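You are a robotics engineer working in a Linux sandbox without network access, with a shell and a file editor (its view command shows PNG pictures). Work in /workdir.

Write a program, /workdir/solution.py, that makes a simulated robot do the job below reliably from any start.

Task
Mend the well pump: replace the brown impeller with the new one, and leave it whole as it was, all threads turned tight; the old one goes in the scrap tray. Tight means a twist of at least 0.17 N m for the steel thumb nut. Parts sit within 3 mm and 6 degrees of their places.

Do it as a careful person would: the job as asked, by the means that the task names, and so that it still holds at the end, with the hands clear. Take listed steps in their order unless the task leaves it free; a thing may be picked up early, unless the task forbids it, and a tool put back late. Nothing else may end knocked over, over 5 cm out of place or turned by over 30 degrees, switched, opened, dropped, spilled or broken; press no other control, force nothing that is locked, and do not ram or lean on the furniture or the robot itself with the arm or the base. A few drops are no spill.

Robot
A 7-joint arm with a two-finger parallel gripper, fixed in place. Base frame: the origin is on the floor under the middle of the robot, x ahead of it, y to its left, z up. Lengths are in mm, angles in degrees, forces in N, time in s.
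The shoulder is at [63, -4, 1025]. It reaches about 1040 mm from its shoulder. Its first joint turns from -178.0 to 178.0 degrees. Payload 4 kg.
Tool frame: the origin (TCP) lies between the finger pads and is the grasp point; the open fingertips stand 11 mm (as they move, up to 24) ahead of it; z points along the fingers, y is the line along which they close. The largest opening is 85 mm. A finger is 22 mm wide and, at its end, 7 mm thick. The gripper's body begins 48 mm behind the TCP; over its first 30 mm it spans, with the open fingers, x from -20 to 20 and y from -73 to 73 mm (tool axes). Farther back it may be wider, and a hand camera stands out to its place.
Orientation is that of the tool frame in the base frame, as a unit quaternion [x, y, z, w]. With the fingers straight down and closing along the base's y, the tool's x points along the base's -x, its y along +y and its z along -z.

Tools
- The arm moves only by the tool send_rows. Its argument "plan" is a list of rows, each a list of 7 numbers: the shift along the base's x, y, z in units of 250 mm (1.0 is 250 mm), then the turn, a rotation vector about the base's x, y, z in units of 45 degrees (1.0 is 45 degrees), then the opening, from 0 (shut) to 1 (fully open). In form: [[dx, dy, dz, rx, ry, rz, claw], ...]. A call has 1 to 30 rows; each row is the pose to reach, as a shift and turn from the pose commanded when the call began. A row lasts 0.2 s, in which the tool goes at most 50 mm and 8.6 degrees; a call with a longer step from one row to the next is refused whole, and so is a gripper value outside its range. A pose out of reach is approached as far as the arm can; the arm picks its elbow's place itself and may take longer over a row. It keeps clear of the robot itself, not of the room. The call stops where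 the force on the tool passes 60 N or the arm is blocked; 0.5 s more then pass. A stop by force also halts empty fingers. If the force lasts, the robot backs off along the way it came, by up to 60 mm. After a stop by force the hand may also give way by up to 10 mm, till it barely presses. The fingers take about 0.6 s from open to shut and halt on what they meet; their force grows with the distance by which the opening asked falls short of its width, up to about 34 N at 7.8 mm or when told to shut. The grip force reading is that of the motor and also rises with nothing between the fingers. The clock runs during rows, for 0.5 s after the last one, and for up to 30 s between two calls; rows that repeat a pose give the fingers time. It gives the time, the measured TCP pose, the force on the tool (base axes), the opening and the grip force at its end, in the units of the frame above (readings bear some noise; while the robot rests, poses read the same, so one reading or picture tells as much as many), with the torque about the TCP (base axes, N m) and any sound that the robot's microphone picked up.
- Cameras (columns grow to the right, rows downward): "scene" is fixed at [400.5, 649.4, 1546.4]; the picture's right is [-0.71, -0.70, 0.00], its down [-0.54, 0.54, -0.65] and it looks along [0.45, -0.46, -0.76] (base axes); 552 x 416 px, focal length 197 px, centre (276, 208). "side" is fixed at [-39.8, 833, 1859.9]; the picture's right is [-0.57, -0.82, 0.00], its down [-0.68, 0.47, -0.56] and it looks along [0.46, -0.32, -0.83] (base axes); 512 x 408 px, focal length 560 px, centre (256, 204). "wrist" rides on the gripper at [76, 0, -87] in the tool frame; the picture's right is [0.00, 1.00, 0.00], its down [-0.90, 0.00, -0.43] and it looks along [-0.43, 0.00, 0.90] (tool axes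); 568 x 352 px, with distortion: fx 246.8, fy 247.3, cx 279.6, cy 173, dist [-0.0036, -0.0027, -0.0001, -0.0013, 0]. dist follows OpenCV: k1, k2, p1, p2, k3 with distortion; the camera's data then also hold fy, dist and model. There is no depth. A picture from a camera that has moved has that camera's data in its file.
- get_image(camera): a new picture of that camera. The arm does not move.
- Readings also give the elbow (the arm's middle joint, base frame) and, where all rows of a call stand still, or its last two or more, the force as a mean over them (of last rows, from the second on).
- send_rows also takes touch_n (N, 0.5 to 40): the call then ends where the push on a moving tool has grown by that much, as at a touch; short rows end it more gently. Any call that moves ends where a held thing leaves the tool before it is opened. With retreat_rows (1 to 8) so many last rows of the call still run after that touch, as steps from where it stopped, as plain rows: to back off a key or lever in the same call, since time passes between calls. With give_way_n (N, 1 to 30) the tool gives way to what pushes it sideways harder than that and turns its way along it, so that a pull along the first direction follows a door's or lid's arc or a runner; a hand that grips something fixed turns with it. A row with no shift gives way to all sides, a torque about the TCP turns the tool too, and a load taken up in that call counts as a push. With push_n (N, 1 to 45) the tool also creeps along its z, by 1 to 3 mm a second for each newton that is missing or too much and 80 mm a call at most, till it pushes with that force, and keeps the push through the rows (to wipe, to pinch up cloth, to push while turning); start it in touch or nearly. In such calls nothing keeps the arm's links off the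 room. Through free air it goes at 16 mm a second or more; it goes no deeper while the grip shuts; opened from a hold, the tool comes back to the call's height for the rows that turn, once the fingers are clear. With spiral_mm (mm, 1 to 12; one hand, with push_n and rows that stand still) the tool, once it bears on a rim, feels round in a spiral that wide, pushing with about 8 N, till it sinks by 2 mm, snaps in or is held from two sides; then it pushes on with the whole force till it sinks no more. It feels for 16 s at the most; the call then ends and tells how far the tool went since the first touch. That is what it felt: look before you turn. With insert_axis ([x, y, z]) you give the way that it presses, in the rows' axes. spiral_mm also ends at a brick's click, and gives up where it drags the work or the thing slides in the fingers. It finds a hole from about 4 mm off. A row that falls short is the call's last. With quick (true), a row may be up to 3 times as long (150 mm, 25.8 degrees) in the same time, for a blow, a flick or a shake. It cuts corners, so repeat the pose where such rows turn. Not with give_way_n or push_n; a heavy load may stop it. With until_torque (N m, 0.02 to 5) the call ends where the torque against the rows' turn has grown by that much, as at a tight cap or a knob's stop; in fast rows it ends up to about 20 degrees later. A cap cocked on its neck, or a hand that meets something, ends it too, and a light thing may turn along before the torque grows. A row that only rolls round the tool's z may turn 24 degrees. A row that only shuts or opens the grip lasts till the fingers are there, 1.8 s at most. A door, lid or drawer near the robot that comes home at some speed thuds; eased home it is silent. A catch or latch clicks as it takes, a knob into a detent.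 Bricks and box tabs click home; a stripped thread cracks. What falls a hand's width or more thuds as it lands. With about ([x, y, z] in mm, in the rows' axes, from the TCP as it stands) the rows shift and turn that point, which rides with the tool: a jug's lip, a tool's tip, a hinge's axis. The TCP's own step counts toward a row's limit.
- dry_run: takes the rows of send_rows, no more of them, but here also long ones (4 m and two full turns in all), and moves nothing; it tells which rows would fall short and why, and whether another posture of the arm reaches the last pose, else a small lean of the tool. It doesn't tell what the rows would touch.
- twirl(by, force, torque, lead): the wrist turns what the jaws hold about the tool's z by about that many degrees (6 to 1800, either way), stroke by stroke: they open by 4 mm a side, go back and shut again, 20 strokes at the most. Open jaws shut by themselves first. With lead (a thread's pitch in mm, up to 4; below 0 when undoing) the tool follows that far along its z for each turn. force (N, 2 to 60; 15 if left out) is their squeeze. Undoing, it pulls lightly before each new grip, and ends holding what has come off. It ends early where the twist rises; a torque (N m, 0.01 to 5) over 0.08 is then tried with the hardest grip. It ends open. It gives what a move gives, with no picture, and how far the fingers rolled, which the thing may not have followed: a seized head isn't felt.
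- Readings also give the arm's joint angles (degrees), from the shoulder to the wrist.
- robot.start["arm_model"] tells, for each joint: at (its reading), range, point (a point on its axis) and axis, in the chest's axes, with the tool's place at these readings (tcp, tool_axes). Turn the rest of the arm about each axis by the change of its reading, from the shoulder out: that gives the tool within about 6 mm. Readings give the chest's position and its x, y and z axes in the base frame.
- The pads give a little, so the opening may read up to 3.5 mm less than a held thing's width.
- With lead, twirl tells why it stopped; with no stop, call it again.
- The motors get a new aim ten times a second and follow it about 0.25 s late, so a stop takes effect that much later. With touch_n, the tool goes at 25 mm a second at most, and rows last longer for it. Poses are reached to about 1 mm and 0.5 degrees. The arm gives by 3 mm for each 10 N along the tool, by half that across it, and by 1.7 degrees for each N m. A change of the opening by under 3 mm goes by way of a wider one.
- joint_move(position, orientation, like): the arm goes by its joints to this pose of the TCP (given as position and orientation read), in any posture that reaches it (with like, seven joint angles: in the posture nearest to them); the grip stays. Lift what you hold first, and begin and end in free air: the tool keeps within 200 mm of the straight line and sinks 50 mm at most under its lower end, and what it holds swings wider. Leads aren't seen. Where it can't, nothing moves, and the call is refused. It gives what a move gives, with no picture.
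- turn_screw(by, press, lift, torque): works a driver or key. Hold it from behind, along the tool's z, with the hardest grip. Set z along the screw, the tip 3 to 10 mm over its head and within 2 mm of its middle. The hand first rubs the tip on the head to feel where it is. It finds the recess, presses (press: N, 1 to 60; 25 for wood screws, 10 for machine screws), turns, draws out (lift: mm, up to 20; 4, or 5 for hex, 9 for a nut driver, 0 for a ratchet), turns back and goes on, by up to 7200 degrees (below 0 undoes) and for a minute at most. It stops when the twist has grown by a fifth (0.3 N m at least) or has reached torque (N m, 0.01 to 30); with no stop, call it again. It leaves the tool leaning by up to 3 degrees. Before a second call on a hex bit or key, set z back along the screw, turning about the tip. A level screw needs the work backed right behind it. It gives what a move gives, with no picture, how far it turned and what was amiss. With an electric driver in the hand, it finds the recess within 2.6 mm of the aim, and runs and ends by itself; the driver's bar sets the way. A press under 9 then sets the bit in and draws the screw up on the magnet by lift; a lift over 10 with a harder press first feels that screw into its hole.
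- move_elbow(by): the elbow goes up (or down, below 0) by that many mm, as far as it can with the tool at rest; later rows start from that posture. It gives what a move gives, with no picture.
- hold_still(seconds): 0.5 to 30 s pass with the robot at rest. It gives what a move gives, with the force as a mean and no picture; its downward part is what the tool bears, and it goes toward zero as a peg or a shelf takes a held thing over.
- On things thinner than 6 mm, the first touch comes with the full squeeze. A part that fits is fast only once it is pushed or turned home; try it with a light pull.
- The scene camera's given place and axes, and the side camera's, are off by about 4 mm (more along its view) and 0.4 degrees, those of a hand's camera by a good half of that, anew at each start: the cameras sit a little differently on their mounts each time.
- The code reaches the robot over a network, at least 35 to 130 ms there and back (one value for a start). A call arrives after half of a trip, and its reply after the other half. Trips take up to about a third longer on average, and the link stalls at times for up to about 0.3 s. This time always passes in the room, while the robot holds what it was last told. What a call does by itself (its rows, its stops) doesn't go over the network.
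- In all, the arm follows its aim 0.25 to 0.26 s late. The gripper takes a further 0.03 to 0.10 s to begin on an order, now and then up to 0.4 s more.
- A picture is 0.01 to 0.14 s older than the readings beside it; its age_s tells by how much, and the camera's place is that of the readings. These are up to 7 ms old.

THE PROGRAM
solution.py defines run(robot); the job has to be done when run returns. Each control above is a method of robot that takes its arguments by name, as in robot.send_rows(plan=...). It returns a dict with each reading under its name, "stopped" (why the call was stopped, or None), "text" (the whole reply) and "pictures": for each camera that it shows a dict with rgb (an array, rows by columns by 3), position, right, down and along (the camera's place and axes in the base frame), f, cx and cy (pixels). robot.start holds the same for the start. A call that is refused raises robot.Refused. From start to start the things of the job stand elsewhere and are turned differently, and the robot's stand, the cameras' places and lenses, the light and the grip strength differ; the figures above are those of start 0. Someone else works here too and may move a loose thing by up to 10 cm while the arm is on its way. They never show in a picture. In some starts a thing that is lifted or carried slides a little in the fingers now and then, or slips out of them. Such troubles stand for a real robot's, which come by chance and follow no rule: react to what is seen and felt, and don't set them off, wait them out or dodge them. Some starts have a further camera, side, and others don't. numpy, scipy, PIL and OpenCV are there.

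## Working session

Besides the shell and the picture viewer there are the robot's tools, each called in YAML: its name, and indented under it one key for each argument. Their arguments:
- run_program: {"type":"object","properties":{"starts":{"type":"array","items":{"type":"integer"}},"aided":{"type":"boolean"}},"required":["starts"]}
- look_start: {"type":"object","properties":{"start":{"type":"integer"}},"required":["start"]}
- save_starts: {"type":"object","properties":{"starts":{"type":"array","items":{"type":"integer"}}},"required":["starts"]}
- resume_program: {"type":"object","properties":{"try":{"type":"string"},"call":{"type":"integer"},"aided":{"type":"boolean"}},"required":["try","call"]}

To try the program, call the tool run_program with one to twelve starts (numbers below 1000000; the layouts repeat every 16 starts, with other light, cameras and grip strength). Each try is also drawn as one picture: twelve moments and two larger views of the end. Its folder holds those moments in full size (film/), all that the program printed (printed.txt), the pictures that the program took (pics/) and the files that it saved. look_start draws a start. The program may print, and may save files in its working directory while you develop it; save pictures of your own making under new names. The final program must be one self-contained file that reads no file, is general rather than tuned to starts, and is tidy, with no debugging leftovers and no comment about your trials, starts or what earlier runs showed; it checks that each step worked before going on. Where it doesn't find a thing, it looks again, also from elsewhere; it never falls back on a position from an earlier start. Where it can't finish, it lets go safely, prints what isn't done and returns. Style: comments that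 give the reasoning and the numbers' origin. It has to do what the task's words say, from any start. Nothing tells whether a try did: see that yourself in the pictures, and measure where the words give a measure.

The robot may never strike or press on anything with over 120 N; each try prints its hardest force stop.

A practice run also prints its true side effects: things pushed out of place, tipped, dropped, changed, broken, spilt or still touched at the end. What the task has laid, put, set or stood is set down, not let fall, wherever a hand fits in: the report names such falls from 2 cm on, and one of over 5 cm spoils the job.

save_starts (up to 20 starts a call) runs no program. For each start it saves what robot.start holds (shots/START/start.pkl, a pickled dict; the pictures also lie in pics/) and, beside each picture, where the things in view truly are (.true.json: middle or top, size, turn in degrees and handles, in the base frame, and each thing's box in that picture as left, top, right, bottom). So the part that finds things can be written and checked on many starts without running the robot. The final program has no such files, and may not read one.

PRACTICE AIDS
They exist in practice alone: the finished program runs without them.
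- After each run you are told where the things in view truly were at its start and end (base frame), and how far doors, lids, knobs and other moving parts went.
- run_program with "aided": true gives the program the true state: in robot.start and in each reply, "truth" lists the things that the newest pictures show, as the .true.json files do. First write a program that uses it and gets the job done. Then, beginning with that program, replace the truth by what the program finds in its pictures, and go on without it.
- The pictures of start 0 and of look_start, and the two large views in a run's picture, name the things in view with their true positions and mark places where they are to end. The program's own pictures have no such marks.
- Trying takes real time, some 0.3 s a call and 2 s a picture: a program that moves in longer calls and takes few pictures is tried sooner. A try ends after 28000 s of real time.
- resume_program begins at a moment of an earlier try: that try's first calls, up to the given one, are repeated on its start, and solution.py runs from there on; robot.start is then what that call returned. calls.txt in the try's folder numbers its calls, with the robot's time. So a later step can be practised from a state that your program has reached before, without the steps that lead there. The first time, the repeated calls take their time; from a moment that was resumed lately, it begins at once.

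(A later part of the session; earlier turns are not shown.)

```bash
cd /workdir && cat src/h_job.py
```

```text
# ---------------------------------------------------------------- the job

class Job:
    STROKE = 2 * Hand.TWIST
    PITCH = 1.0   # of the M6 rods
    THREAD = 6.0  # how far a nut rises before it is off its thread
    SHORT = 0.25  # the gap under a nut that is run down but not yet tightened
    # N m. A reading has a noise of 0.025, so FIRM is well over the 0.17 asked for. At about 0.4
    # the pads slip on the nut, so they can't strip its thread.
    FIRM, TIGHT = 0.24, 0.32
    # An impeller's hub reads about 14 mm between the pads in line with the flats of its bore, and up to
    # 16 otherwise. Pads that are off the flats keep twisting it, which can jam it on the shaft.
    FLATS = 14.4

    def __init__(self, robot):
        self.robot, self.hand = robot, Hand(robot)
        self.bench = None
        self.left = ['find the parts', 'scrap the brown impeller', 'fit the new impeller', 'close the pump',
                     'tighten the nuts', 'check the scrap tray']

    def run(self):
        self.survey()
        self.left.pop(0)
        *off, old = self.strip()
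        self.left.pop(0)
        self.new.seat, self.new.yaw = old.seat, old.yaw
        self.carry(self.new, self.refit)
        self.left.pop(0)
        for part in reversed(off):
            self.carry(part, self.screw_on if part.shape is NUT else self.refit)
        self.left.pop(0)
        self.tighten_all()
        self.left.pop(0)
        self.travel(self.over(old.pose.place), 85)
        if not self.in_tray(old):
            self.carry(old, self.scrap)
        self.left.pop(0)

    def carry(self, part, deliver):
        """Bring the part where it belongs. If it is lost on the way, get it back."""
        hand = self.hand
        for _ in range(10):
            try:
                self.fetch(part)
                if deliver(part):
                    return
            except Lost:
                print(f'The {part.name} is neither in the fingers nor in its place; looking for it.')
                hand.load = None
                self.seek(part, hand.pose.place)
        raise Failed(f'the {part.name} could not be put in its place')

    # ------------------------------------------------------------ finding things

    def find_pump(self):
        """Roughly where the pump stands, and the two views that bear it out."""
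        hand = self.hand
        height = hand.pose.place[2]
        views = [View(picture) for picture in self.robot.start['pictures'].values()]
        ahead = hand.bearing(hand.pose.place)
        for aside in (None, 0, 35, -35, 70, -70):
            if aside is not None:  # look again from elsewhere, feeling for walls on the way
                place = hand.shoulder + 450 * level(hand.bearing(hand.aim.place))
                hand.move(Pose([*place[:2], height], hand.aim.turn), step=5, touch_n=6)
                hand.swing(ahead + aside, touch_n=6)
                views = [hand.look(), View(self.robot.get_image(camera='scene')['pictures']['scene'])]
            score, pump = spot_pump(views, Grid(hand.shoulder, 900, 10), range(500, 941, 20), range(0, 180, 15))
            if score < 0.1:
                continue
            hand.swing(hand.bearing(pump.place))
            hand.straighten()
            # From two sides, with the pump in the middle of the picture and the hand over the leaflet.
            views = []
            for twist in sorted((-120, 120), key=lambda t: abs(t - hand.twist(hand.aim))):
                yaw = hand.bearing(pump.place) + 180 + twist
                place = pump.place - 85 * level(yaw)
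                place[2] = max(place[2] + 330, height - 130)
                hand.fly(hand.within_reach(hand_down(place, yaw)), 85)
                views.append(hand.look())
            score, pump = spot_pump(views, Grid(pump.place, 220, 4), pump.place[2] + np.arange(-72, 73, 6),
                                    pump.yaw + np.arange(-16, 17, 4))
            if score > 0.3:
                return pump, views
        raise Failed('the pump is not to be seen')

    def survey(self):
        hand = self.hand
        pump, views = self.find_pump()
        # Close views from all round: what the camera's error does to one, it undoes in the opposite one.
        for twists in ((135, 45, -45, -135), (100, 0, -100)):
            for twist in np.array(twists) * np.sign(hand.twist(hand.aim)):
                yaw = hand.bearing(pump.place) + 180 + twist
                tool = hand.within_reach(hand_down(pump.place + 35 * level(yaw) + 210 * UP, yaw))
                if hand.aim.place[2] > tool.place[2] + 40:
                    hand.fly(tool.shifted(30 * UP))
                    if not hand.move(tool, step=5, touch_n=6):
                        raise Failed('something stands higher than the pump should')
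                hand.fly(tool)
                views.append(hand.look())
                hand.mind_elbow()
            hand.mount, found, miss = calibrate(views, pump)
            if miss < 1:
                break
        else:
            raise Failed('the pump does not look as it should')
        pump = self.touch_height(found)
        for view in views:
            view.remount(hand.mount)

        self.bench = bench = Bench(pump, hand)
        self.nuts = [Part('nut', NUT, pump * Pose([u, 0, NUT_SEAT])) for u in (-ROD_SPAN, ROD_SPAN)]
        self.head = Part('head', HEAD, pump * Pose(HEAD_SEAT * UP), 'brass')
        self.sleeve = Part('sleeve', SLEEVE, pump * Pose(SLEEVE_SEAT * UP))
        self.stages = [(Part('diffuser', DIFFUSER, pump * Pose((DIFFUSER_SEAT + STAGE * k) * UP), 'black'),
                        Part('impeller', IMPELLER, pump * Pose((IMPELLER_SEAT + STAGE * k) * UP), 'white'))
                       for k in reversed(range(STAGES))]
        self.new = Part('new impeller', IMPELLER, colour='white')
        bench.things += [*self.nuts, self.head, self.sleeve, *sum(self.stages, ()), self.new]
        for view in views:
            bench.take_stock(view)
        if bench.tray.pose is None:
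            self.seek_tray(pump.place)
        score, pose = best(bench.find(self.new, view, pump.place, 300) for view in views)
        if score > SURE:
            bench.enter(self.new, pose)
        else:
            self.seek(self.new, pump.place)

    def touch_height(self, pump):
        """Pictures from straight above can't tell the table's height from the camera's. The shut
        fingertips on a nut's top can; the pump's pose and the camera's mount are put right by it."""
        hand = self.hand
        top = min((pump([u, 0, NUT_SEAT + NUT.height]) for u in (-ROD_SPAN, ROD_SPAN)),
                  key=lambda place: length(place - hand.shoulder))
        error = self.touch(top)
        if error is None:
            raise Failed('no nut is felt where one is seen')
        hand.mount[:3] += error * hand.look().camera.turn.inv().apply(UP)
        return pump.shifted(error * UP)

    def touch(self, top):
        """Feel with the shut fingertips how much higher than this place a nut's top is; None if it is not there."""
        hand = self.hand
        touching = hand.twisted(top + fingertip(0) * UP, hand.twist(hand.aim))
        hand.fly(touching.shifted(42 * UP))
        hand.fingers(0)
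        hand.fly(touching.shifted(13 * UP), step=15)
        error = None if hand.rise(-26, step=2, touch_n=4) else hand.pose.place[2] - touching.place[2]
        hand.rise(42)
        return error

    def look(self, part=None):
        """A picture in which to see this part. The map is brought up to date from it."""
        view = self.hand.look()
        self.bench.take_stock(view)
        view.cover(self.bench.skins(part))
        return view

    def vantages(self, place):
        """Views of the table from high up: first round this place, then all round the pump."""
        hand, bench = self.hand, self.bench
        side = level(hand.bearing(bench.pump.place) + 90)
        now = float(np.clip(hand.twist(hand.aim), -120, 120))
        for target, twist in [(place, now), (place, now - math.copysign(120, now)),
                              (bench.pump.place + 230 * side, -90), (bench.pump.place - 230 * side, 90),
                              (bench.pump.place, 0), (bench.pump.place + 100 * side, 120),
                              (bench.pump.place - 100 * side, -120)]:
            yaw = hand.bearing(target) + 180 + twist
            over = bench.drawn_in(np.array([*target[:2], bench.z + 320]) - 40 * level(yaw))
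            self.travel(hand.within_reach(hand.twisted(over, twist)), None if hand.load else 85)
            yield self.look()

    def seek_tray(self, place):
        if not any(self.bench.track_tray(view) for view in self.vantages(place)):
            raise Failed('the scrap tray is not to be seen')

    def sides(self, place):
        """The hand's yaws for looking at a place from three sides, the nearest first."""
        hand = self.hand
        return hand.bearing(place) + 180 + np.array([120, 0, -120]) * math.copysign(1, hand.twist(hand.aim))

    def pump_views(self, part):
        """Views of the pump from 45 mm over its spout; from lower down, the fingers hide the rods' ends."""
        place, views = self.bench.pump([0, 0, HEAD_SEAT + HEAD.height + HOVER]), []
        for yaw in self.sides(place):
            self.travel(self.hand.within_reach(hand_down(place, yaw)), 85)
            views.append(self.look(part))
        return views

    def close_views(self, part, place):
        """Views of a place from three sides. Where there is room, the hand comes down warily to
        just over the part's size: from higher up, a nut is only 15 pixels wide."""
        hand, bench, views = self.hand, self.bench, []
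        size = math.hypot(2 * part.shape.radius, part.shape.height)
        for yaw in self.sides(place):
            self.travel(self.over(place - 30 * level(yaw), yaw), 85)
            heights = np.arange(bench.z + size + HOVER, hand.aim.place[2], 30)
            lows = [hand_down([*hand.aim.place[:2], z], yaw) for z in heights]
            room = Room(bench, part)
            low = next((tool for tool in lows if room.crowding(tool, 85) < 60), None)
            if low:
                hand.move(low, step=5, touch_n=6)
            views.append(self.look(part))
        return views

    def sightings(self, part, place):
        """(match, pose) for each place where a part that was last known about here may have got to."""
        bench, tried = self.bench, []
        at_pump = length((place - bench.pump.place)[:2]) < 110
        if at_pump and part.seat:
            yield bench.perched(part, self.pump_views(part))
        for _ in self.vantages(place):
            yield 0.0, None
            for spot in bench.lump_places(place)[:5]:
                # A lump seems to shift, or goes, when it is seen from another side.
                if any(length(spot - old) < 25 for old in tried) or bench.lump_at(spot) is None:
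                    continue
                views = self.close_views(part, spot)
                tried += [spot, bench.lump_at(spot, spot)]
                yield bench.lying(part, views, bench.grounds(tried[-1]), Part.RESTS[part.shape])
        if part.seat and not at_pump:
            yield bench.perched(part, self.pump_views(part))

    def seek(self, part, place):
        part.pose, part.held, found = None, None, []
        for sighting in self.sightings(part, place):
            found.append(sighting)
            # The longer nothing better turns up, the less is asked of the best so far.
            if best(found)[0] > max(SURE + 0.04 - 0.02 * len(found), LIKELY + 0.05):
                break
        score, pose = best(found)
        if score < LIKELY:
            raise Failed(f'the {part.name} is not to be seen')
        self.bench.enter(part, pose)

    def confirm(self, part):
        """Look whether the part still lies where it did; if not, find it."""
        before = part.pose
        score, pose = self.bench.check(part, self.look(part))
        if score < LIKELY - 0.05:
            self.seek(part, before.place)
            return False
        part.pose = pose
        return length(pose.place - before.place) < 6

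    def in_tray(self, part):
        self.confirm(part)
        inside = self.bench.tray.pose.inverse()(part.pose(part.shape.middle))
        return (np.abs(inside) < [TRAY_SIZE[0] / 2, TRAY_SIZE[1] / 2, TRAY.height]).all()

    def check_hold(self, part):
        view = self.look(part)
        part.held = self.bench.in_hand(part, view)
        return view

    # ------------------------------------------------------------ carrying things

    def clear_height(self, goal):
        """The TCP's height at which the hand and its load pass over everything on the way to the goal."""
        hand, bench, hang = self.hand, self.bench, 0.0
        for tool in (hand.aim, hand_down(goal.place, 0), goal):
            tool = Pose(np.zeros(3), tool.turn)
            hang = max(hang, -lowest(tool, 0))
            if hand.load:  # it may slide down by some 8 mm
                hang = max(hang, 8 - (tool * hand.load.held)(hand.load.shape.rims)[:, 2].min())
        way = np.zeros(bench.top.shape, bool)
        way[bench.grid.cells(np.linspace(hand.aim.place, goal.place, 100))] = True
        off, unknown = bench.grid.away(way), np.minimum(bench.unknown(), 270)  # the leaflet's height
        # The camera reaches out by 110 mm, at 70 mm over the TCP.
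        return bench.z + 12 + max(max(bench.stands(hand.load).max(), unknown[off < 55].max()) + hang,
                                  unknown[off < 120].max() - 70)

    def over(self, place, yaw=None):
        """The hand at that height over this place, or, if that is too far off, pointing at it."""
        hand = self.hand
        if yaw is None:
            yaw = hand.bearing(place) + 180 + np.clip(hand.twist(hand.aim), -140, 140)
        place = self.bench.drawn_in(place)
        tool = hand.within_reach(hand_down([*place[:2], self.clear_height(hand_down(place, yaw))], yaw))
        wrist = tool([0, 0, -Hand.WRIST])
        return tool.turned(Rotation.align_vectors([place - wrist], [-UP])[0], wrist)

    def travel(self, goal, opening=None):
        """Up, across, and down to the goal. The hand doesn't cross while it leans, nor turn near a wall."""
        hand, height = self.hand, self.clear_height(goal)
        turns = abs(hand.twist(goal) - hand.twist(hand.aim)) > 15
        if hand.aim.place[2] < height - 3 and not hand.rise(height - hand.aim.place[2], step=15):
            if hand.now['stopped']:
                raise Failed('the hand is held down')
        for tool in (hand.aim, goal):
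            place = self.bench.drawn_in(np.array([*tool.place[:2], max(height, tool.place[2])]))
            if lean(tool) > 15 or (turns and length((place - tool.place)[:2]) > 5):
                hand.fly(hand.within_reach(hand_down(place, facing(tool))), opening)
        low = goal.place[2] < height - 3
        hand.fly(hand.within_reach(goal.shifted((height - goal.place[2]) * UP)) if low else goal, opening)
< truncated lines 296-331 >
...eld part till it bears, and let go; not if it bears more than slack too high,
        or not at all. A part that is let go aslant may tip or roll, and is found anew."""
        hand = self.hand
        self.travel(goal.shifted(25 * UP))
        bears = not hand.move(goal.shifted(-(slack + 7) * UP), step=3, touch_n=4)
        if not bears or hand.pose.place[2] > goal.place[2] + slack:
            return False
        pose = hand.pose * part.held
        self.let_go(part, upright([*pose.place[:2], goal(part.held.place)[2]], pose.yaw))
        if pose.tilt > 12:
            self.seek(part, pose.place)
        return True

    def park(self, part):
        bench = self.bench
        for slack in (5, 15, 15, 15):
            keep_clear = [thing.pose.place for thing in (self.new, bench.tray) if thing.pose]
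            goal = Room(bench, part).parking(keep_clear)
            self.travel(self.over(goal.place, facing(goal)))
            self.check_hold(part)
            goal = Room(bench, part).parking(keep_clear)
            if self.set_down(part, goal, slack):
                return True
            bench.lumps[bench.grid.off(goal(part.held.place)) < 25] = True
        raise Failed(f'the {part.name} could not be set down')

    def push(self, part, start, shift):
        """Push the part gently with the shut fingertips, and find it again."""
        hand = self.hand
        self.travel(start.shifted(HOVER * UP), 0)
        if hand.creep(start, (10, 0)):
            hand.move(start.shifted(shift), step=5, touch_n=8)
        hand.rise(HOVER)
        self.seek(part, part.pose.place + shift)

    def fetch(self, part):
        """Pick the part up in the plain grip, wherever it lies by now. If it is on its side or hard
        to get at, it is first taken by any grip and stood in the open, as often as that needs."""
        bench = self.bench
        for attempt in range(15):
            if part.pose is part.seat:
                return self.take(part)
            # Look from the height of the pump, and again from close by: someone may have moved it.
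            goal = Room(bench, part).plain_grip()
            self.travel(self.over(part.pose(part.shape.middle), goal and facing(goal)), 85)
            if not self.confirm(part):
                continue
            room = Room(bench, part)
            plain = room.plain_grip()
            goal, width = (plain, part.width) if plain else room.any_grip() or (None, 0)
            if goal is None:
                self.push(part, *room.stroke())
                continue
            grip = part.pose.inverse() * goal
            self.travel(goal * Pose(-HOVER * UP), width + GAPE)
            if not self.confirm(part):
                continue
            pose = part.pose
            if self.grip(part, pose, pose * grip, width):
                if plain and part.shape is NUT and length(pose.place - part.seat.place) < self.THREAD + 2:
                    self.unscrew(part, self.THREAD)
                if part.colour == 'brown' and (plain or attempt > 3):  # scrap may lie any way up
                    return
                if not plain:
                    self.park(part)
                elif part.shape is IMPELLER and self.hand.opening > self.FLATS and attempt < 8:
                    self.check_hold(part)  # which shows the way round it is
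                    self.let_go(part, self.hand.pose * part.held)
                else:
                    return
            else:
                self.seek(part, pose.place)
        raise Failed(f'the {part.name} could not be picked up')

    # ------------------------------------------------------------ taking the pump apart

    def strip(self):
        """Take parts off, down to the brown impeller, which goes in the tray. Gives them in order."""
        off = []
        for part in (*self.nuts, self.head, self.sleeve, *sum(self.stages, ())):
            try:
                self.carry(part, lambda part: self.scrap(part) if part.colour == 'brown' else self.park(part))
            except Failed:  # what has slipped into a corner of the tray may stay there
                if not (part.colour == 'brown' and part.pose and self.in_tray(part)):
                    raise
            off.append(part)
            if part.colour == 'brown':
                return off
        raise Failed('there is no brown impeller in the pump')

    def take(self, part):
        """Take a part from its seat. The head is gripped by two flats of its boss; the parts under
        it 30 degrees off the line of the rods, so that neither rod hides them from the camera."""
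        hand, bench, shape = self.hand, self.bench, part.shape
        if shape is NUT:
            part.yaw = hand.bearing(part.seat.place) + 180 - Hand.TWIST
        else:
            yaws = bench.pump.yaw + np.array((90, -90) if shape is HEAD else (30, -30, 150, -150))
            part.yaw = min(yaws, key=lambda yaw: abs(hand.twist(hand_down(bench.pump.place, yaw))))
        for _ in range(3):
            self.travel(hand_down(part.seat.place + (part.hold + HOVER) * UP, part.yaw), part.width + GAPE)
            view = self.look(part)
            pose = fit([view], shape, part.seat, [1, 1, 0, 0, 0, 1.0 * (shape is HEAD)])
            if shape is IMPELLER:
                part.colour = 'brown'
                if not bench.looks_like(part, view, pose):
                    part.colour = 'white'
            if self.grip(part, pose, hand_down(pose.place + part.hold * UP, part.yaw), part.width):
                if shape is NUT:
                    part.seat = Pose((part.seat.place + pose.place) / 2, part.seat.turn)
                    self.unscrew(part, 0.0)
                return
        raise Failed(f'the {part.name} could not be gripped')

    def regrip(self, nut, twist, raised):
        """Open, turn back to this twist, and shut again; raised is how far the nut is off its seat."""
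        hand = self.hand
        goal = hand.twisted(nut.seat.place + (nut.hold + raised) * UP, twist)
        hand.fingers(nut.width + 8)
        hand.settle()
        turn = twist - hand.twist(hand.aim)
        count = math.ceil(abs(turn) / 12) or 1
        hand.send([((goal.place - hand.aim.place) * t, -hand.aim.axis * turn * t)
                   for t in np.arange(1, count + 1) / count])
        hand.fingers(0)
        if abs(hand.opening - nut.width) > 3:
            raise Lost
        self.hold(nut, nut.seat.shifted(raised * UP))
        nut.pose = nut.seat

    def pulls_free(self):
        """Pull lightly: 6 mm of the arm's give is about 15 N. If the nut holds, go back."""
        hand = self.hand
        before = hand.pose.place[2]
        hand.rise(6, step=3, rest=1)
        if hand.pose.place[2] > before + 4:
            return True
        hand.rise(-6)
        return False

    def unscrew(self, nut, raised):
        rise = self.PITCH * self.STROKE / 360
        for _ in range(15):
            if raised > self.THREAD - 0.5 and self.pulls_free():
                nut.pose = None
                return
            self.regrip(nut, -Hand.TWIST, raised)
            self.hand.roll(self.STROKE, rise)
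            raised = min(raised + rise, self.THREAD)
        raise Failed('a nut does not come off')

    def scrap(self, old):
        bench = self.bench
        for slack in (5, 15, 15, 15):
            self.travel(self.over(bench.tray.pose.place).shifted(30 * UP))
            if not bench.track_tray(self.check_hold(old)):
                self.seek_tray(bench.tray.pose.place)
            shifts = lattice(12, 24, 12, 0)
            places = bench.tray.pose(shifts + TRAY_FLOOR * UP)
            goal = Room(bench, old).putting(places, np.linalg.norm(shifts, axis=1), leans=range(0, 36, 4))
            if goal and self.set_down(old, goal, slack):
                return self.in_tray(old)
        raise Failed('the brown impeller could not be laid in the tray')

    # ------------------------------------------------------------ putting the pump together

    def tool_for(self, part, place, yaw):
        """The tool's pose, at about this yaw, in which the held part stands upright at the place."""
        turn = hand_down(place, yaw).turn
        turn = Rotation.align_vectors([UP], [(turn * part.held.turn).apply(UP)])[0] * turn
        return Pose(place - turn.apply(part.held.place), turn)

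    def lower_onto(self, part, yaw, meets, home):
        """Lower the held part over its seat. meets is the height of its underside at which it
        first comes on something, and home that at which it is down. Tells whether it got there."""
        hand = self.hand
        place = np.array([*part.seat.place[:2], self.bench.z + home])
        entry = max(meets, SHAFT_TOP) - home

        def short():
            return hand.pose.place[2] - goal.place[2]

        for turn in (0, 12, -12):  # each try looks anew how the part is held
            self.travel(self.tool_for(part, place + (entry + 22) * UP, yaw))
            self.check_hold(part)
            if lean(part.held) > 12:
                break
            if part.shape is IMPELLER:
                # The six-sided bore has 8 degrees of play, so the shaft won't set it true. Pads on its flats
                # tell the way round it is to 2 degrees; a picture only to 10, hence the turns to either side.
                own = facing(hand.pose) + 90 if part.gripped <= self.FLATS else (hand.pose * part.held).yaw - turn
                yaw = facing(hand.pose) + wrap(part.seat.yaw - own, 60)
            elif part.shape is HEAD:
                yaw = facing(hand.pose) + wrap(part.seat.yaw - (hand.pose * part.held).yaw, 180)
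            goal = self.tool_for(part, place, yaw)
            hand.creep(goal, [entry + 13, *(meets - home + np.array([9, 5, 2]))])
            hand.move(goal.shifted(-6 * UP), step=3, touch_n=10)
            if short() > 2.5:
                hand.send([(np.zeros(3), np.zeros(3))] * 2, push_n=10, spiral_mm=4)
            if short() > 2.5:
                hand.rise(-short() - 6, step=3, touch_n=10)
            # What is well on the shaft and sticks is held askew by the fingers; let go, it slides home.
            if short() < 2.5 or (part.shape is IMPELLER and short() < meets - home - 8):
                return True
        self.park(part)  # to grip it afresh
        return False

    def refit(self, part):
        home = part.seat.place[2] - self.bench.z
        meets = {HEAD: ROD_TOP - 13, SLEEVE: SHAFT_TOP - 9, DIFFUSER: home + STAGE, IMPELLER: SHAFT_TOP}[part.shape]
        if not self.lower_onto(part, part.yaw, meets, home):
            return False
        self.let_go(part, part.seat)
        if self.bench.check(part, self.look(part), 2)[0] < LIKELY - 0.1:
            raise Lost
        return True

    def screw_on(self, nut):
        """Start the nut and run it down till it is just short of the head. If one were tightened
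        while the other ear is free, it would lever the head up out of the sleeve."""
        hand, gap = self.hand, self.THREAD
        if not self.lower_onto(nut, hand.bearing(nut.seat.place) + 180 + Hand.TWIST, ROD_TOP, NUT_SEAT + gap):
            return False
        for _ in range(5):
            self.regrip(nut, Hand.TWIST, gap)
            if gap > self.THREAD - self.PITCH:
                hand.rise(-2)  # about 5 N, so that the thread takes
            # The first run stays well short, since only a touch tells where the nut has got to.
            angle = 360 * (gap - (1.5 if gap > 3 else self.SHORT)) / self.PITCH
            while angle > 0:
                stroke = min(angle, self.STROKE)
                hand.roll(-stroke, -self.PITCH * stroke / 360)
                angle, gap = angle - stroke, gap - self.PITCH * stroke / 360
                if angle > 0:
                    self.regrip(nut, Hand.TWIST, gap)
            self.let_go(nut, nut.seat)
            gap = self.touch(nut.seat([0, 0, NUT.height]))
            if gap is None:
                raise Lost
            if gap < 2 * self.SHORT:
                return True
            self.come_down_on(nut, gap)
        raise Failed('a nut does not run down its thread')

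    def come_down_on(self, nut, raised):
        """Put the open fingers round a nut that is on its thread, with a whole stroke ahead."""
        goal = self.hand.twisted(nut.seat.place + (nut.hold + raised) * UP, Hand.TWIST)
        self.travel(goal.shifted(HOVER * UP), nut.width + 8)
        if not self.hand.creep(goal, (20, 3)):
            raise Failed('the fingers do not get round a nut')

    def tighten(self, nut):
        """Turn in small steps till the nut is tight, or has been firm for 60 degrees, over which the
        twist would grow by 0.9 N m if the pads held. Gives how far it turned before it was firm,
        and the most twist that it bore."""
        hand, firm, twist = self.hand, None, 0.0
        self.come_down_on(nut, self.SHORT)
        self.regrip(nut, Hand.TWIST, self.SHORT)
        for angle in range(5, 900, 5):
            if hand.twist(hand.aim) < 5 - Hand.TWIST:
                self.regrip(nut, Hand.TWIST, self.SHORT)
            hand.roll(-5, step=2.5)
            twist = max(twist, hand.now['ft_torque'][2])
            if firm is None and twist > self.FIRM:
                firm = angle
            if twist > self.TIGHT or (firm and angle >= firm + 60):
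                self.let_go(nut, nut.seat)
                return firm, twist
        raise Failed('a nut does not get tight')

    def tighten_all(self):
        """Each nut in turn, till both are found still tight: 35 degrees are the give of the pads and the arm."""
        done = []
        for nut in self.nuts * 5:
            done.append(self.tighten(nut))
            angles, twists = zip(*done[-2:])
            if len(done) > 2 and max(angles) <= 35:
                print('The nuts bear a twist of {:.2f} and {:.2f} N m.'.format(*twists))
                return
        raise Failed('the nuts do not stay tight')

    def withdraw(self):
        """Leave nothing in the hand, and the hand clear."""
        hand, part = self.hand, self.hand.load
        if self.bench is None:
            return
        if part and part.pose is None:
            try:
                self.park(part)
            except (Failed, Lost):
                if hand.load and hand.opening > 6:  # lay it on whatever is below
                    hand.move(Pose([*hand.aim.place[:2], self.bench.z], hand.aim.turn), step=5, touch_n=4)
        hand.fingers(max(hand.asked, hand.opening + 8))
        hand.rise(max(self.clear_height(hand.aim) + 40 - hand.aim.place[2], 1), step=25)


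def run(robot):
    job = Job(robot)
    for step in (job.run, job.withdraw):
        try:
            step()
        except (Failed, Lost, robot.Refused) as trouble:
            print(f'Stopped: {str(trouble) or "a part is not where it should be"}.')
    print('Not done: ' + ', '.join(job.left) + '.' if job.left else 'The pump is mended.')
```

```bash
cd /workdir && sed -n 292,335p src/h_job.py && cat src/g_plan.py
```

```text
            if lean(tool) > 15 or (turns and length((place - tool.place)[:2]) > 5):
                hand.fly(hand.within_reach(hand_down(place, facing(tool))), opening)
        low = goal.place[2] < height - 3
        hand.fly(hand.within_reach(goal.shifted((height - goal.place[2]) * UP)) if low else goal, opening)
        hand.mind_elbow()
        if low:
            if lean(goal) > 15 and not hand.move(goal, step=5, touch_n=8) and hand.now['stopped']:
                raise Failed('something is in the way of the hand')
            hand.fly(goal, opening, step=25)

    def hold(self, part, pose):
        """The fingers have shut on the part at this pose, which squares it up and centres it."""
        hand = self.hand
        held = hand.pose.inverse() * pose
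        square = Rotation.align_vectors([held.axis * [1, 0, 1]], [held.axis])[0]
        held = held.turned(square, fingertip(hand.opening) * UP)
        part.held, part.gripped, hand.load = held.shifted([0, -held.place[1], 0]), hand.opening, part

    def grip(self, part, pose, goal, width):
        """Go in along the fingers and shut them on the part. Tells whether they have it."""
        hand = self.hand
        hand.fingers(width + GAPE)
        if hand.creep(goal, (10, 4, 0), -goal.axis) or length(hand.pose.place - goal.place) < 2.5:
            hand.fingers(0)
            if abs(hand.opening - width + 1) < 4:
                self.hold(part, pose)
                part.pose, part.laid_out = None, False
                return True
            hand.fingers(width + GAPE)
        hand.move(goal * Pose(-HOVER * UP), step=12)
        return False

    def let_go(self, part, pose):
        hand = self.hand
        hand.fingers(part.gripped + GAPE)
        part.pose = pose
        hand.move(hand.aim * Pose(-HOVER * UP), step=12)

    def set_down(self, part, goal, slack):
        """Lower the held part till it bears, and let go; not if it bears more than slack too high,
        or not at all. A part that is let go aslant may tip or roll, and is found anew."""
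        hand = self.hand
        self.travel(goal.shifted(25 * UP))
        bears = not hand.move(goal.shifted(-(slack + 7) * UP), step=3, touch_n=4)
# ---------------------------------------------------------------- where the hand has room

def grounded(part, held, opening, turn):
    """The tool's pose, turned like this, that brings the held part down at the origin; and how far
    the part has yet to drop if the fingers reach the ground first."""
    tool = part.shape.resting(turn * held.turn, np.zeros(3)) * held.inverse()
    drop = max(0, -lowest(tool, opening))
    return tool.shifted((drop + 0.01) * UP), drop


def stance(part, held, opening):
    """(cost, tool pose) that sets a part, held like this, on the ground at the origin: upright if
    the hand can lean so far, or else in the rest that is next best. What is let go between two
    rests rocks, and from 25 degrees off it may well fall over."""
    down = hand_down(np.zeros(3), 0).turn
    turns = [Rotation.align_vectors([UP], [(down * held.turn).apply(UP)])[0] * down]
    turns += [down * spin(0, angle, 0) for angle in range(-45, 61, 5)]

    def option(turn):
        tool, drop = grounded(part, held, opening, turn)
        cost = min(rest + 3.6 * abs((tool * held).tilt - rest) for rest, _ in Part.RESTS[part.shape])
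        return cost + 8 * drop + 1e3 * (lean(tool) > 60.5), tool

    return min(map(option, turns), key=lambda one: one[0])


class Room:
    """Chooses grips and places for one part, by how near the hand comes to everything else."""

    def __init__(self, bench, part):
        self.bench, self.hand, self.grid, self.part = bench, bench.hand, bench.grid, part
        self.solids = [(shape, pose.inverse()) for shape, pose in bench.solids(part)]
        unknown = bench.unknown()  # how far off it is, at every 20 mm of height
        self.off_unknown = np.array([bench.grid.away(unknown > height) for height in range(0, 500, 20)])
        self.off_lumps = bench.grid.away(bench.lumps)

    def crowding(self, tool, opening, held=None):
        """The cost of going to this pose and back: 0 in the open, about 100 at 3 mm from something,
        and endless if the hand, or the part that it holds, would touch it or can't get there."""
        hover = tool * Pose(-HOVER * UP)
        if lowest(tool, opening) < self.bench.z or not all(map(self.hand.reaches, (tool, hover.shifted(80 * UP)))):
            return math.inf
        balls = hand_balls(opening)
        if held:  # the points of its rims, lifted off the ground on which it is to stand
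            rims = tool.inverse()((tool * held)(self.part.shape.rims[::3]) + 8 * UP)
            balls = np.vstack([balls, np.c_[rims, np.full(len(rims), 0.5)]])
        way = [tool, tool * Pose(-HOVER / 2 * UP)]
        way += [pose.shifted(up * UP) for up in (20, 50, 90) for pose in (tool, hover)]
        centres, radii = np.array([pose(balls[:, :3]) for pose in way]), balls[:, 3]
        cells, heights = self.grid.cells(centres), centres[..., 2] - self.bench.z
        gaps = np.min([shape.distance(into(centres)) for shape, into in self.solids], 0) - radii
        storeys = np.clip((heights - radii) // 20, 0, len(self.off_unknown) - 1).astype(int)
        gaps = np.minimum(gaps, self.off_unknown[(storeys, *cells)] - radii)
        if gaps.min() < 0.5:
            return math.inf
        # A lump may be a false one, and is taken to be as high as the small parts are.
        gaps = np.minimum(gaps, np.maximum(np.maximum(self.off_lumps[cells], heights - 25) - radii, 0))
        near = 5 * radii * np.exp(-gaps / 6) + 0.3 * np.maximum(radii - self.off_unknown[0][cells], 0)
        swing = self.bench.overswing(hover)
        return near.sum(1).max() + (40 * swing if swing < 8 else math.inf)

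    def effort(self, tool):
        """A small cost for turning the last joint there."""
        return 0.1 * abs(self.hand.twist(tool) - self.hand.twist(self.hand.aim))

    def plain_grip(self):
        """The tool's pose for the plain grip on the part, or None. If there is room, it is the grip
        in which the part was put down, so that it goes back into the pump the way round it was."""
        part, pose = self.part, self.part.pose
        if pose.tilt > 8:
            return None
        same = part.held and part.shape is not NUT
        first = facing(pose * part.held.inverse()) if same else 0
        flats = {HEAD: 180, IMPELLER: 60}.get(part.shape)
        yaws = pose.yaw + 90 + np.arange(0, 360, flats) if flats else first + np.arange(0, 360, 10)
        tools = [hand_down(pose([0, 0, part.hold - 20]) + 20 * UP, yaw) for yaw in yaws]
        costs = [0.5 * abs(wrap(facing(tool) - first)) if same else self.effort(tool) for tool in tools]
        return cheapest(zip(costs, tools), lambda tool: self.crowding(tool, part.width + GAPE))

    def any_grip(self):
        """(tool pose, width) of a grip by a waist, from whichever side there is room, that lets the
        part be set down most nearly upright; or None. The fingers always close across the part's axis."""
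        part, shape = self.part, self.part.shape
        poses = [part.pose] + [shape.flipped(part.pose)] * (shape is SLEEVE)  # whose ends are alike
        options = []
        for pose, roll, angle in itertools.product(poses, range(0, 360, 15), range(-180, 180, 10)):
            if shape is not HEAD:  # a round part has no roll of its own; start from a level closing line
                roll += heading(pose.turn.inv().apply(UP))
            turn = hand_down(np.zeros(3), roll).turn * spin(0, angle, 0)
            tool = pose * Pose(np.zeros(3), turn)
            askew = abs(90 - between(tool.turn.apply([0, 1, 0]), UP))
            if lean(tool) < 61 and askew < 35:
                cost = max(0, angle - 60, -40 - angle) + 0.3 * lean(tool) + 0.2 * min(abs(angle), 60) + 0.7 * askew
                # The waist lies so deep between the pads, and so far off their middle.
                options += [(cost + 2 * (14 - depth) + 2 * abs(aside), (pose, turn, angle, waist, depth, aside))
                            for waist in part.waists for depth in (3, 6, 10, 14) for aside in (-7, -3.5, 0, 3.5, 7)]

        def grip(option):
            _, turn, _, (height, width), depth, aside = option
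            return Pose(height * UP, turn) * Pose([aside, 0, depth - fingertip(width)]), width

        def surcharge(option):
            (own, width), pose, angle = grip(option), option[0], option[2]
            if lowest(pose * own, width) < self.bench.z:
                return math.inf
            # The pads must touch the part at that waist, and nothing wider, even if they are a little off.
            balls, misses = hand_balls(width), np.array([[0, 0, 0], [4, 0, 3.5], [-4, 0, 3.5]])
            gaps = shape.distance(own(balls[:, :3] + misses[:, None])) - balls[:, 3]
            if gaps.min() < -1.5 or gaps[0].min() > 1:
                return math.inf
            cost = self.crowding(pose * own, width + GAPE)
            if math.isfinite(cost):
                cost = 0.3 * cost + max(0, stance(part, own.inverse(), width)[0] - max(0, angle - 60, -40 - angle))
            return cost

        option = cheapest(options, surcharge)
        if option is None:
            return None
        part.pose = option[0]
        own, width = grip(option)
        return part.pose * own, width

    def stroke(self):
        """(tool pose, shift) in which the shut fingertips push the part toward the open."""
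        bench, grid, part, balls = self.bench, self.grid, self.part, hand_balls(0)
        skin, into = part.pose(part.shape.cloud), part.pose.inverse()
        middle = np.array([*skin.mean(0)[:2], skin[:, 2].min() + fingertip(0)])
        free = np.minimum(grid.away(~bench.table() | (bench.stands(part) > PLATE[2] + 4)), 90)

        def gap(tool):
            return (part.shape.distance(into(tool(balls[:, :3]))) - balls[:, 3]).min()

        def surcharge(option):
            tool, shift = option
            if min(gap(tool.shifted(up * UP)) for up in (0, 15, 30)) < 3 or gap(tool.shifted(shift / 3)) > 0:
                return math.inf
            return 0.3 * max(self.crowding(tool.shifted(t * shift), 0) for t in (0, 0.5, 1))

        options = []
        for way, far in itertools.product(range(0, 360, 30), (36, 60)):
            shift = far * level(way)
            swept = np.vstack([skin + t * shift + 2 * UP for t in (0.5, 1)])
            if min(shape.distance(own(swept)).min() for shape, own in self.solids) > 0:
                # The more squarely it is pushed, the less it spins away.
                options += [(2 * abs(aside) - 3 * free[grid.cells(middle + shift)],
                             (hand_down(middle + upright(up * UP, way)([-back, aside, 0]), way + yaw), shift))
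                            for back in range(10, 81, 7) for aside in range(-40, 41, 10) for up in (4, 14)
                            for yaw in range(0, 360, 45)]
        option = cheapest(options, surcharge)
        if option is None:
            raise Failed(f'the hand has no room to get at the {part.name}')
        return option

    def awkwardness(self, pose):
        """The cost of leaving the part like this. To stand it up from its side, the hand must come
        from where its top points, leaning by about 50 degrees."""
        if not 25 < pose.tilt < 155:
            return 0
        opening, turn = self.part.width + GAPE, spin(heading(pose.axis) * UP) * spin(0, 50, 0)
        tools = [Pose(pose(self.part.shape.middle), turn) * hand_down(np.zeros(3), yaw) for yaw in (0, 180)]
        tools = [tool.shifted(max(0, self.bench.z + 1 - lowest(tool, opening)) * UP) for tool in tools]
        return min([200] + [0.3 * self.crowding(tool, opening) for tool in tools])

    def putting(self, places, costs, leans=(0,), for_good=True):
        """The tool's pose that sets the held part down at one of these places, or None.
        By leaning outward, the hand reaches farther."""
        part, hand = self.part, self.hand
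        _, tool = stance(part, part.held, part.gripped)
        # The arm leans the hand best to its side, so a part that needs that is turned to suit.
        sideways, now = (tool * part.held).tilt + lean(tool) > 20, hand.twist(hand.aim)
        options = [(cost + 5 * out + 0.2 * abs(abs(twist) - 90 if sideways else twist - now), (place, twist, out))
                   for place, cost in zip(places, costs) for twist in range(-135, 136, 30) for out in leans]

        def goal(place, twist, out):
            turn = spin(hand.bearing(place) * UP) * spin(0, -out, 0) * spin((180 + twist) * UP) * tool.turn
            return grounded(part, part.held, part.gripped, turn)[0].shifted(place)

        def surcharge(option):
            tool = goal(*option)
            cost = self.crowding(tool, part.gripped + GAPE, part.held)
            return cost if for_good or math.isinf(cost) else cost + self.awkwardness(tool * part.held)

        chosen = cheapest(options, surcharge)
        return chosen and goal(*chosen)

    def parking(self, keep_clear):
        """The same for a free place on the table: near the pump, but not near the table's edge, where
        a part that slips would be lost, nor near the places where the hand still has to work."""
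        bench, grid, shape = self.bench, self.grid, self.part.shape
        tall = shape.height > 40
        free = grid.away(~bench.top | (bench.stands(self.part) > 0) | bench.lumps) - min(shape.radius, 28)
        cost = (grid.off(bench.pump.place) + 6 * np.maximum(26 - free, 0)
                + (1 + tall) * np.maximum(190 - grid.away(bench.air()), 0)
                + 2 * np.maximum(grid.off(self.hand.shoulder) - 630, 0))
        for place in keep_clear:
            cost += 4 * np.maximum((130 if tall else 90) - grid.off(place), 0)
        # Nor should the way there lead over the open sleeve, into which a part could fall.
        for place in [pose.place for solid, pose in bench.solids(self.part) if solid is SLEEVE]:
            if length((place - bench.pump.place)[:2]) > 50:
                seen = upright(place, heading(place - bench.pump.place)).inverse()(grid.at(0))
                cost += 3 * (seen[..., 0] > 0) * np.maximum(50 - np.abs(seen[..., 1]), 0)
        fits = (free > 5)[::3, ::3]
        goal = self.putting(grid.at(bench.z)[::3, ::3][fits], cost[::3, ::3][fits], for_good=False)
        if goal is None:
            raise Failed(f'there is no room on the table for the {self.part.name}')
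        return goal
```

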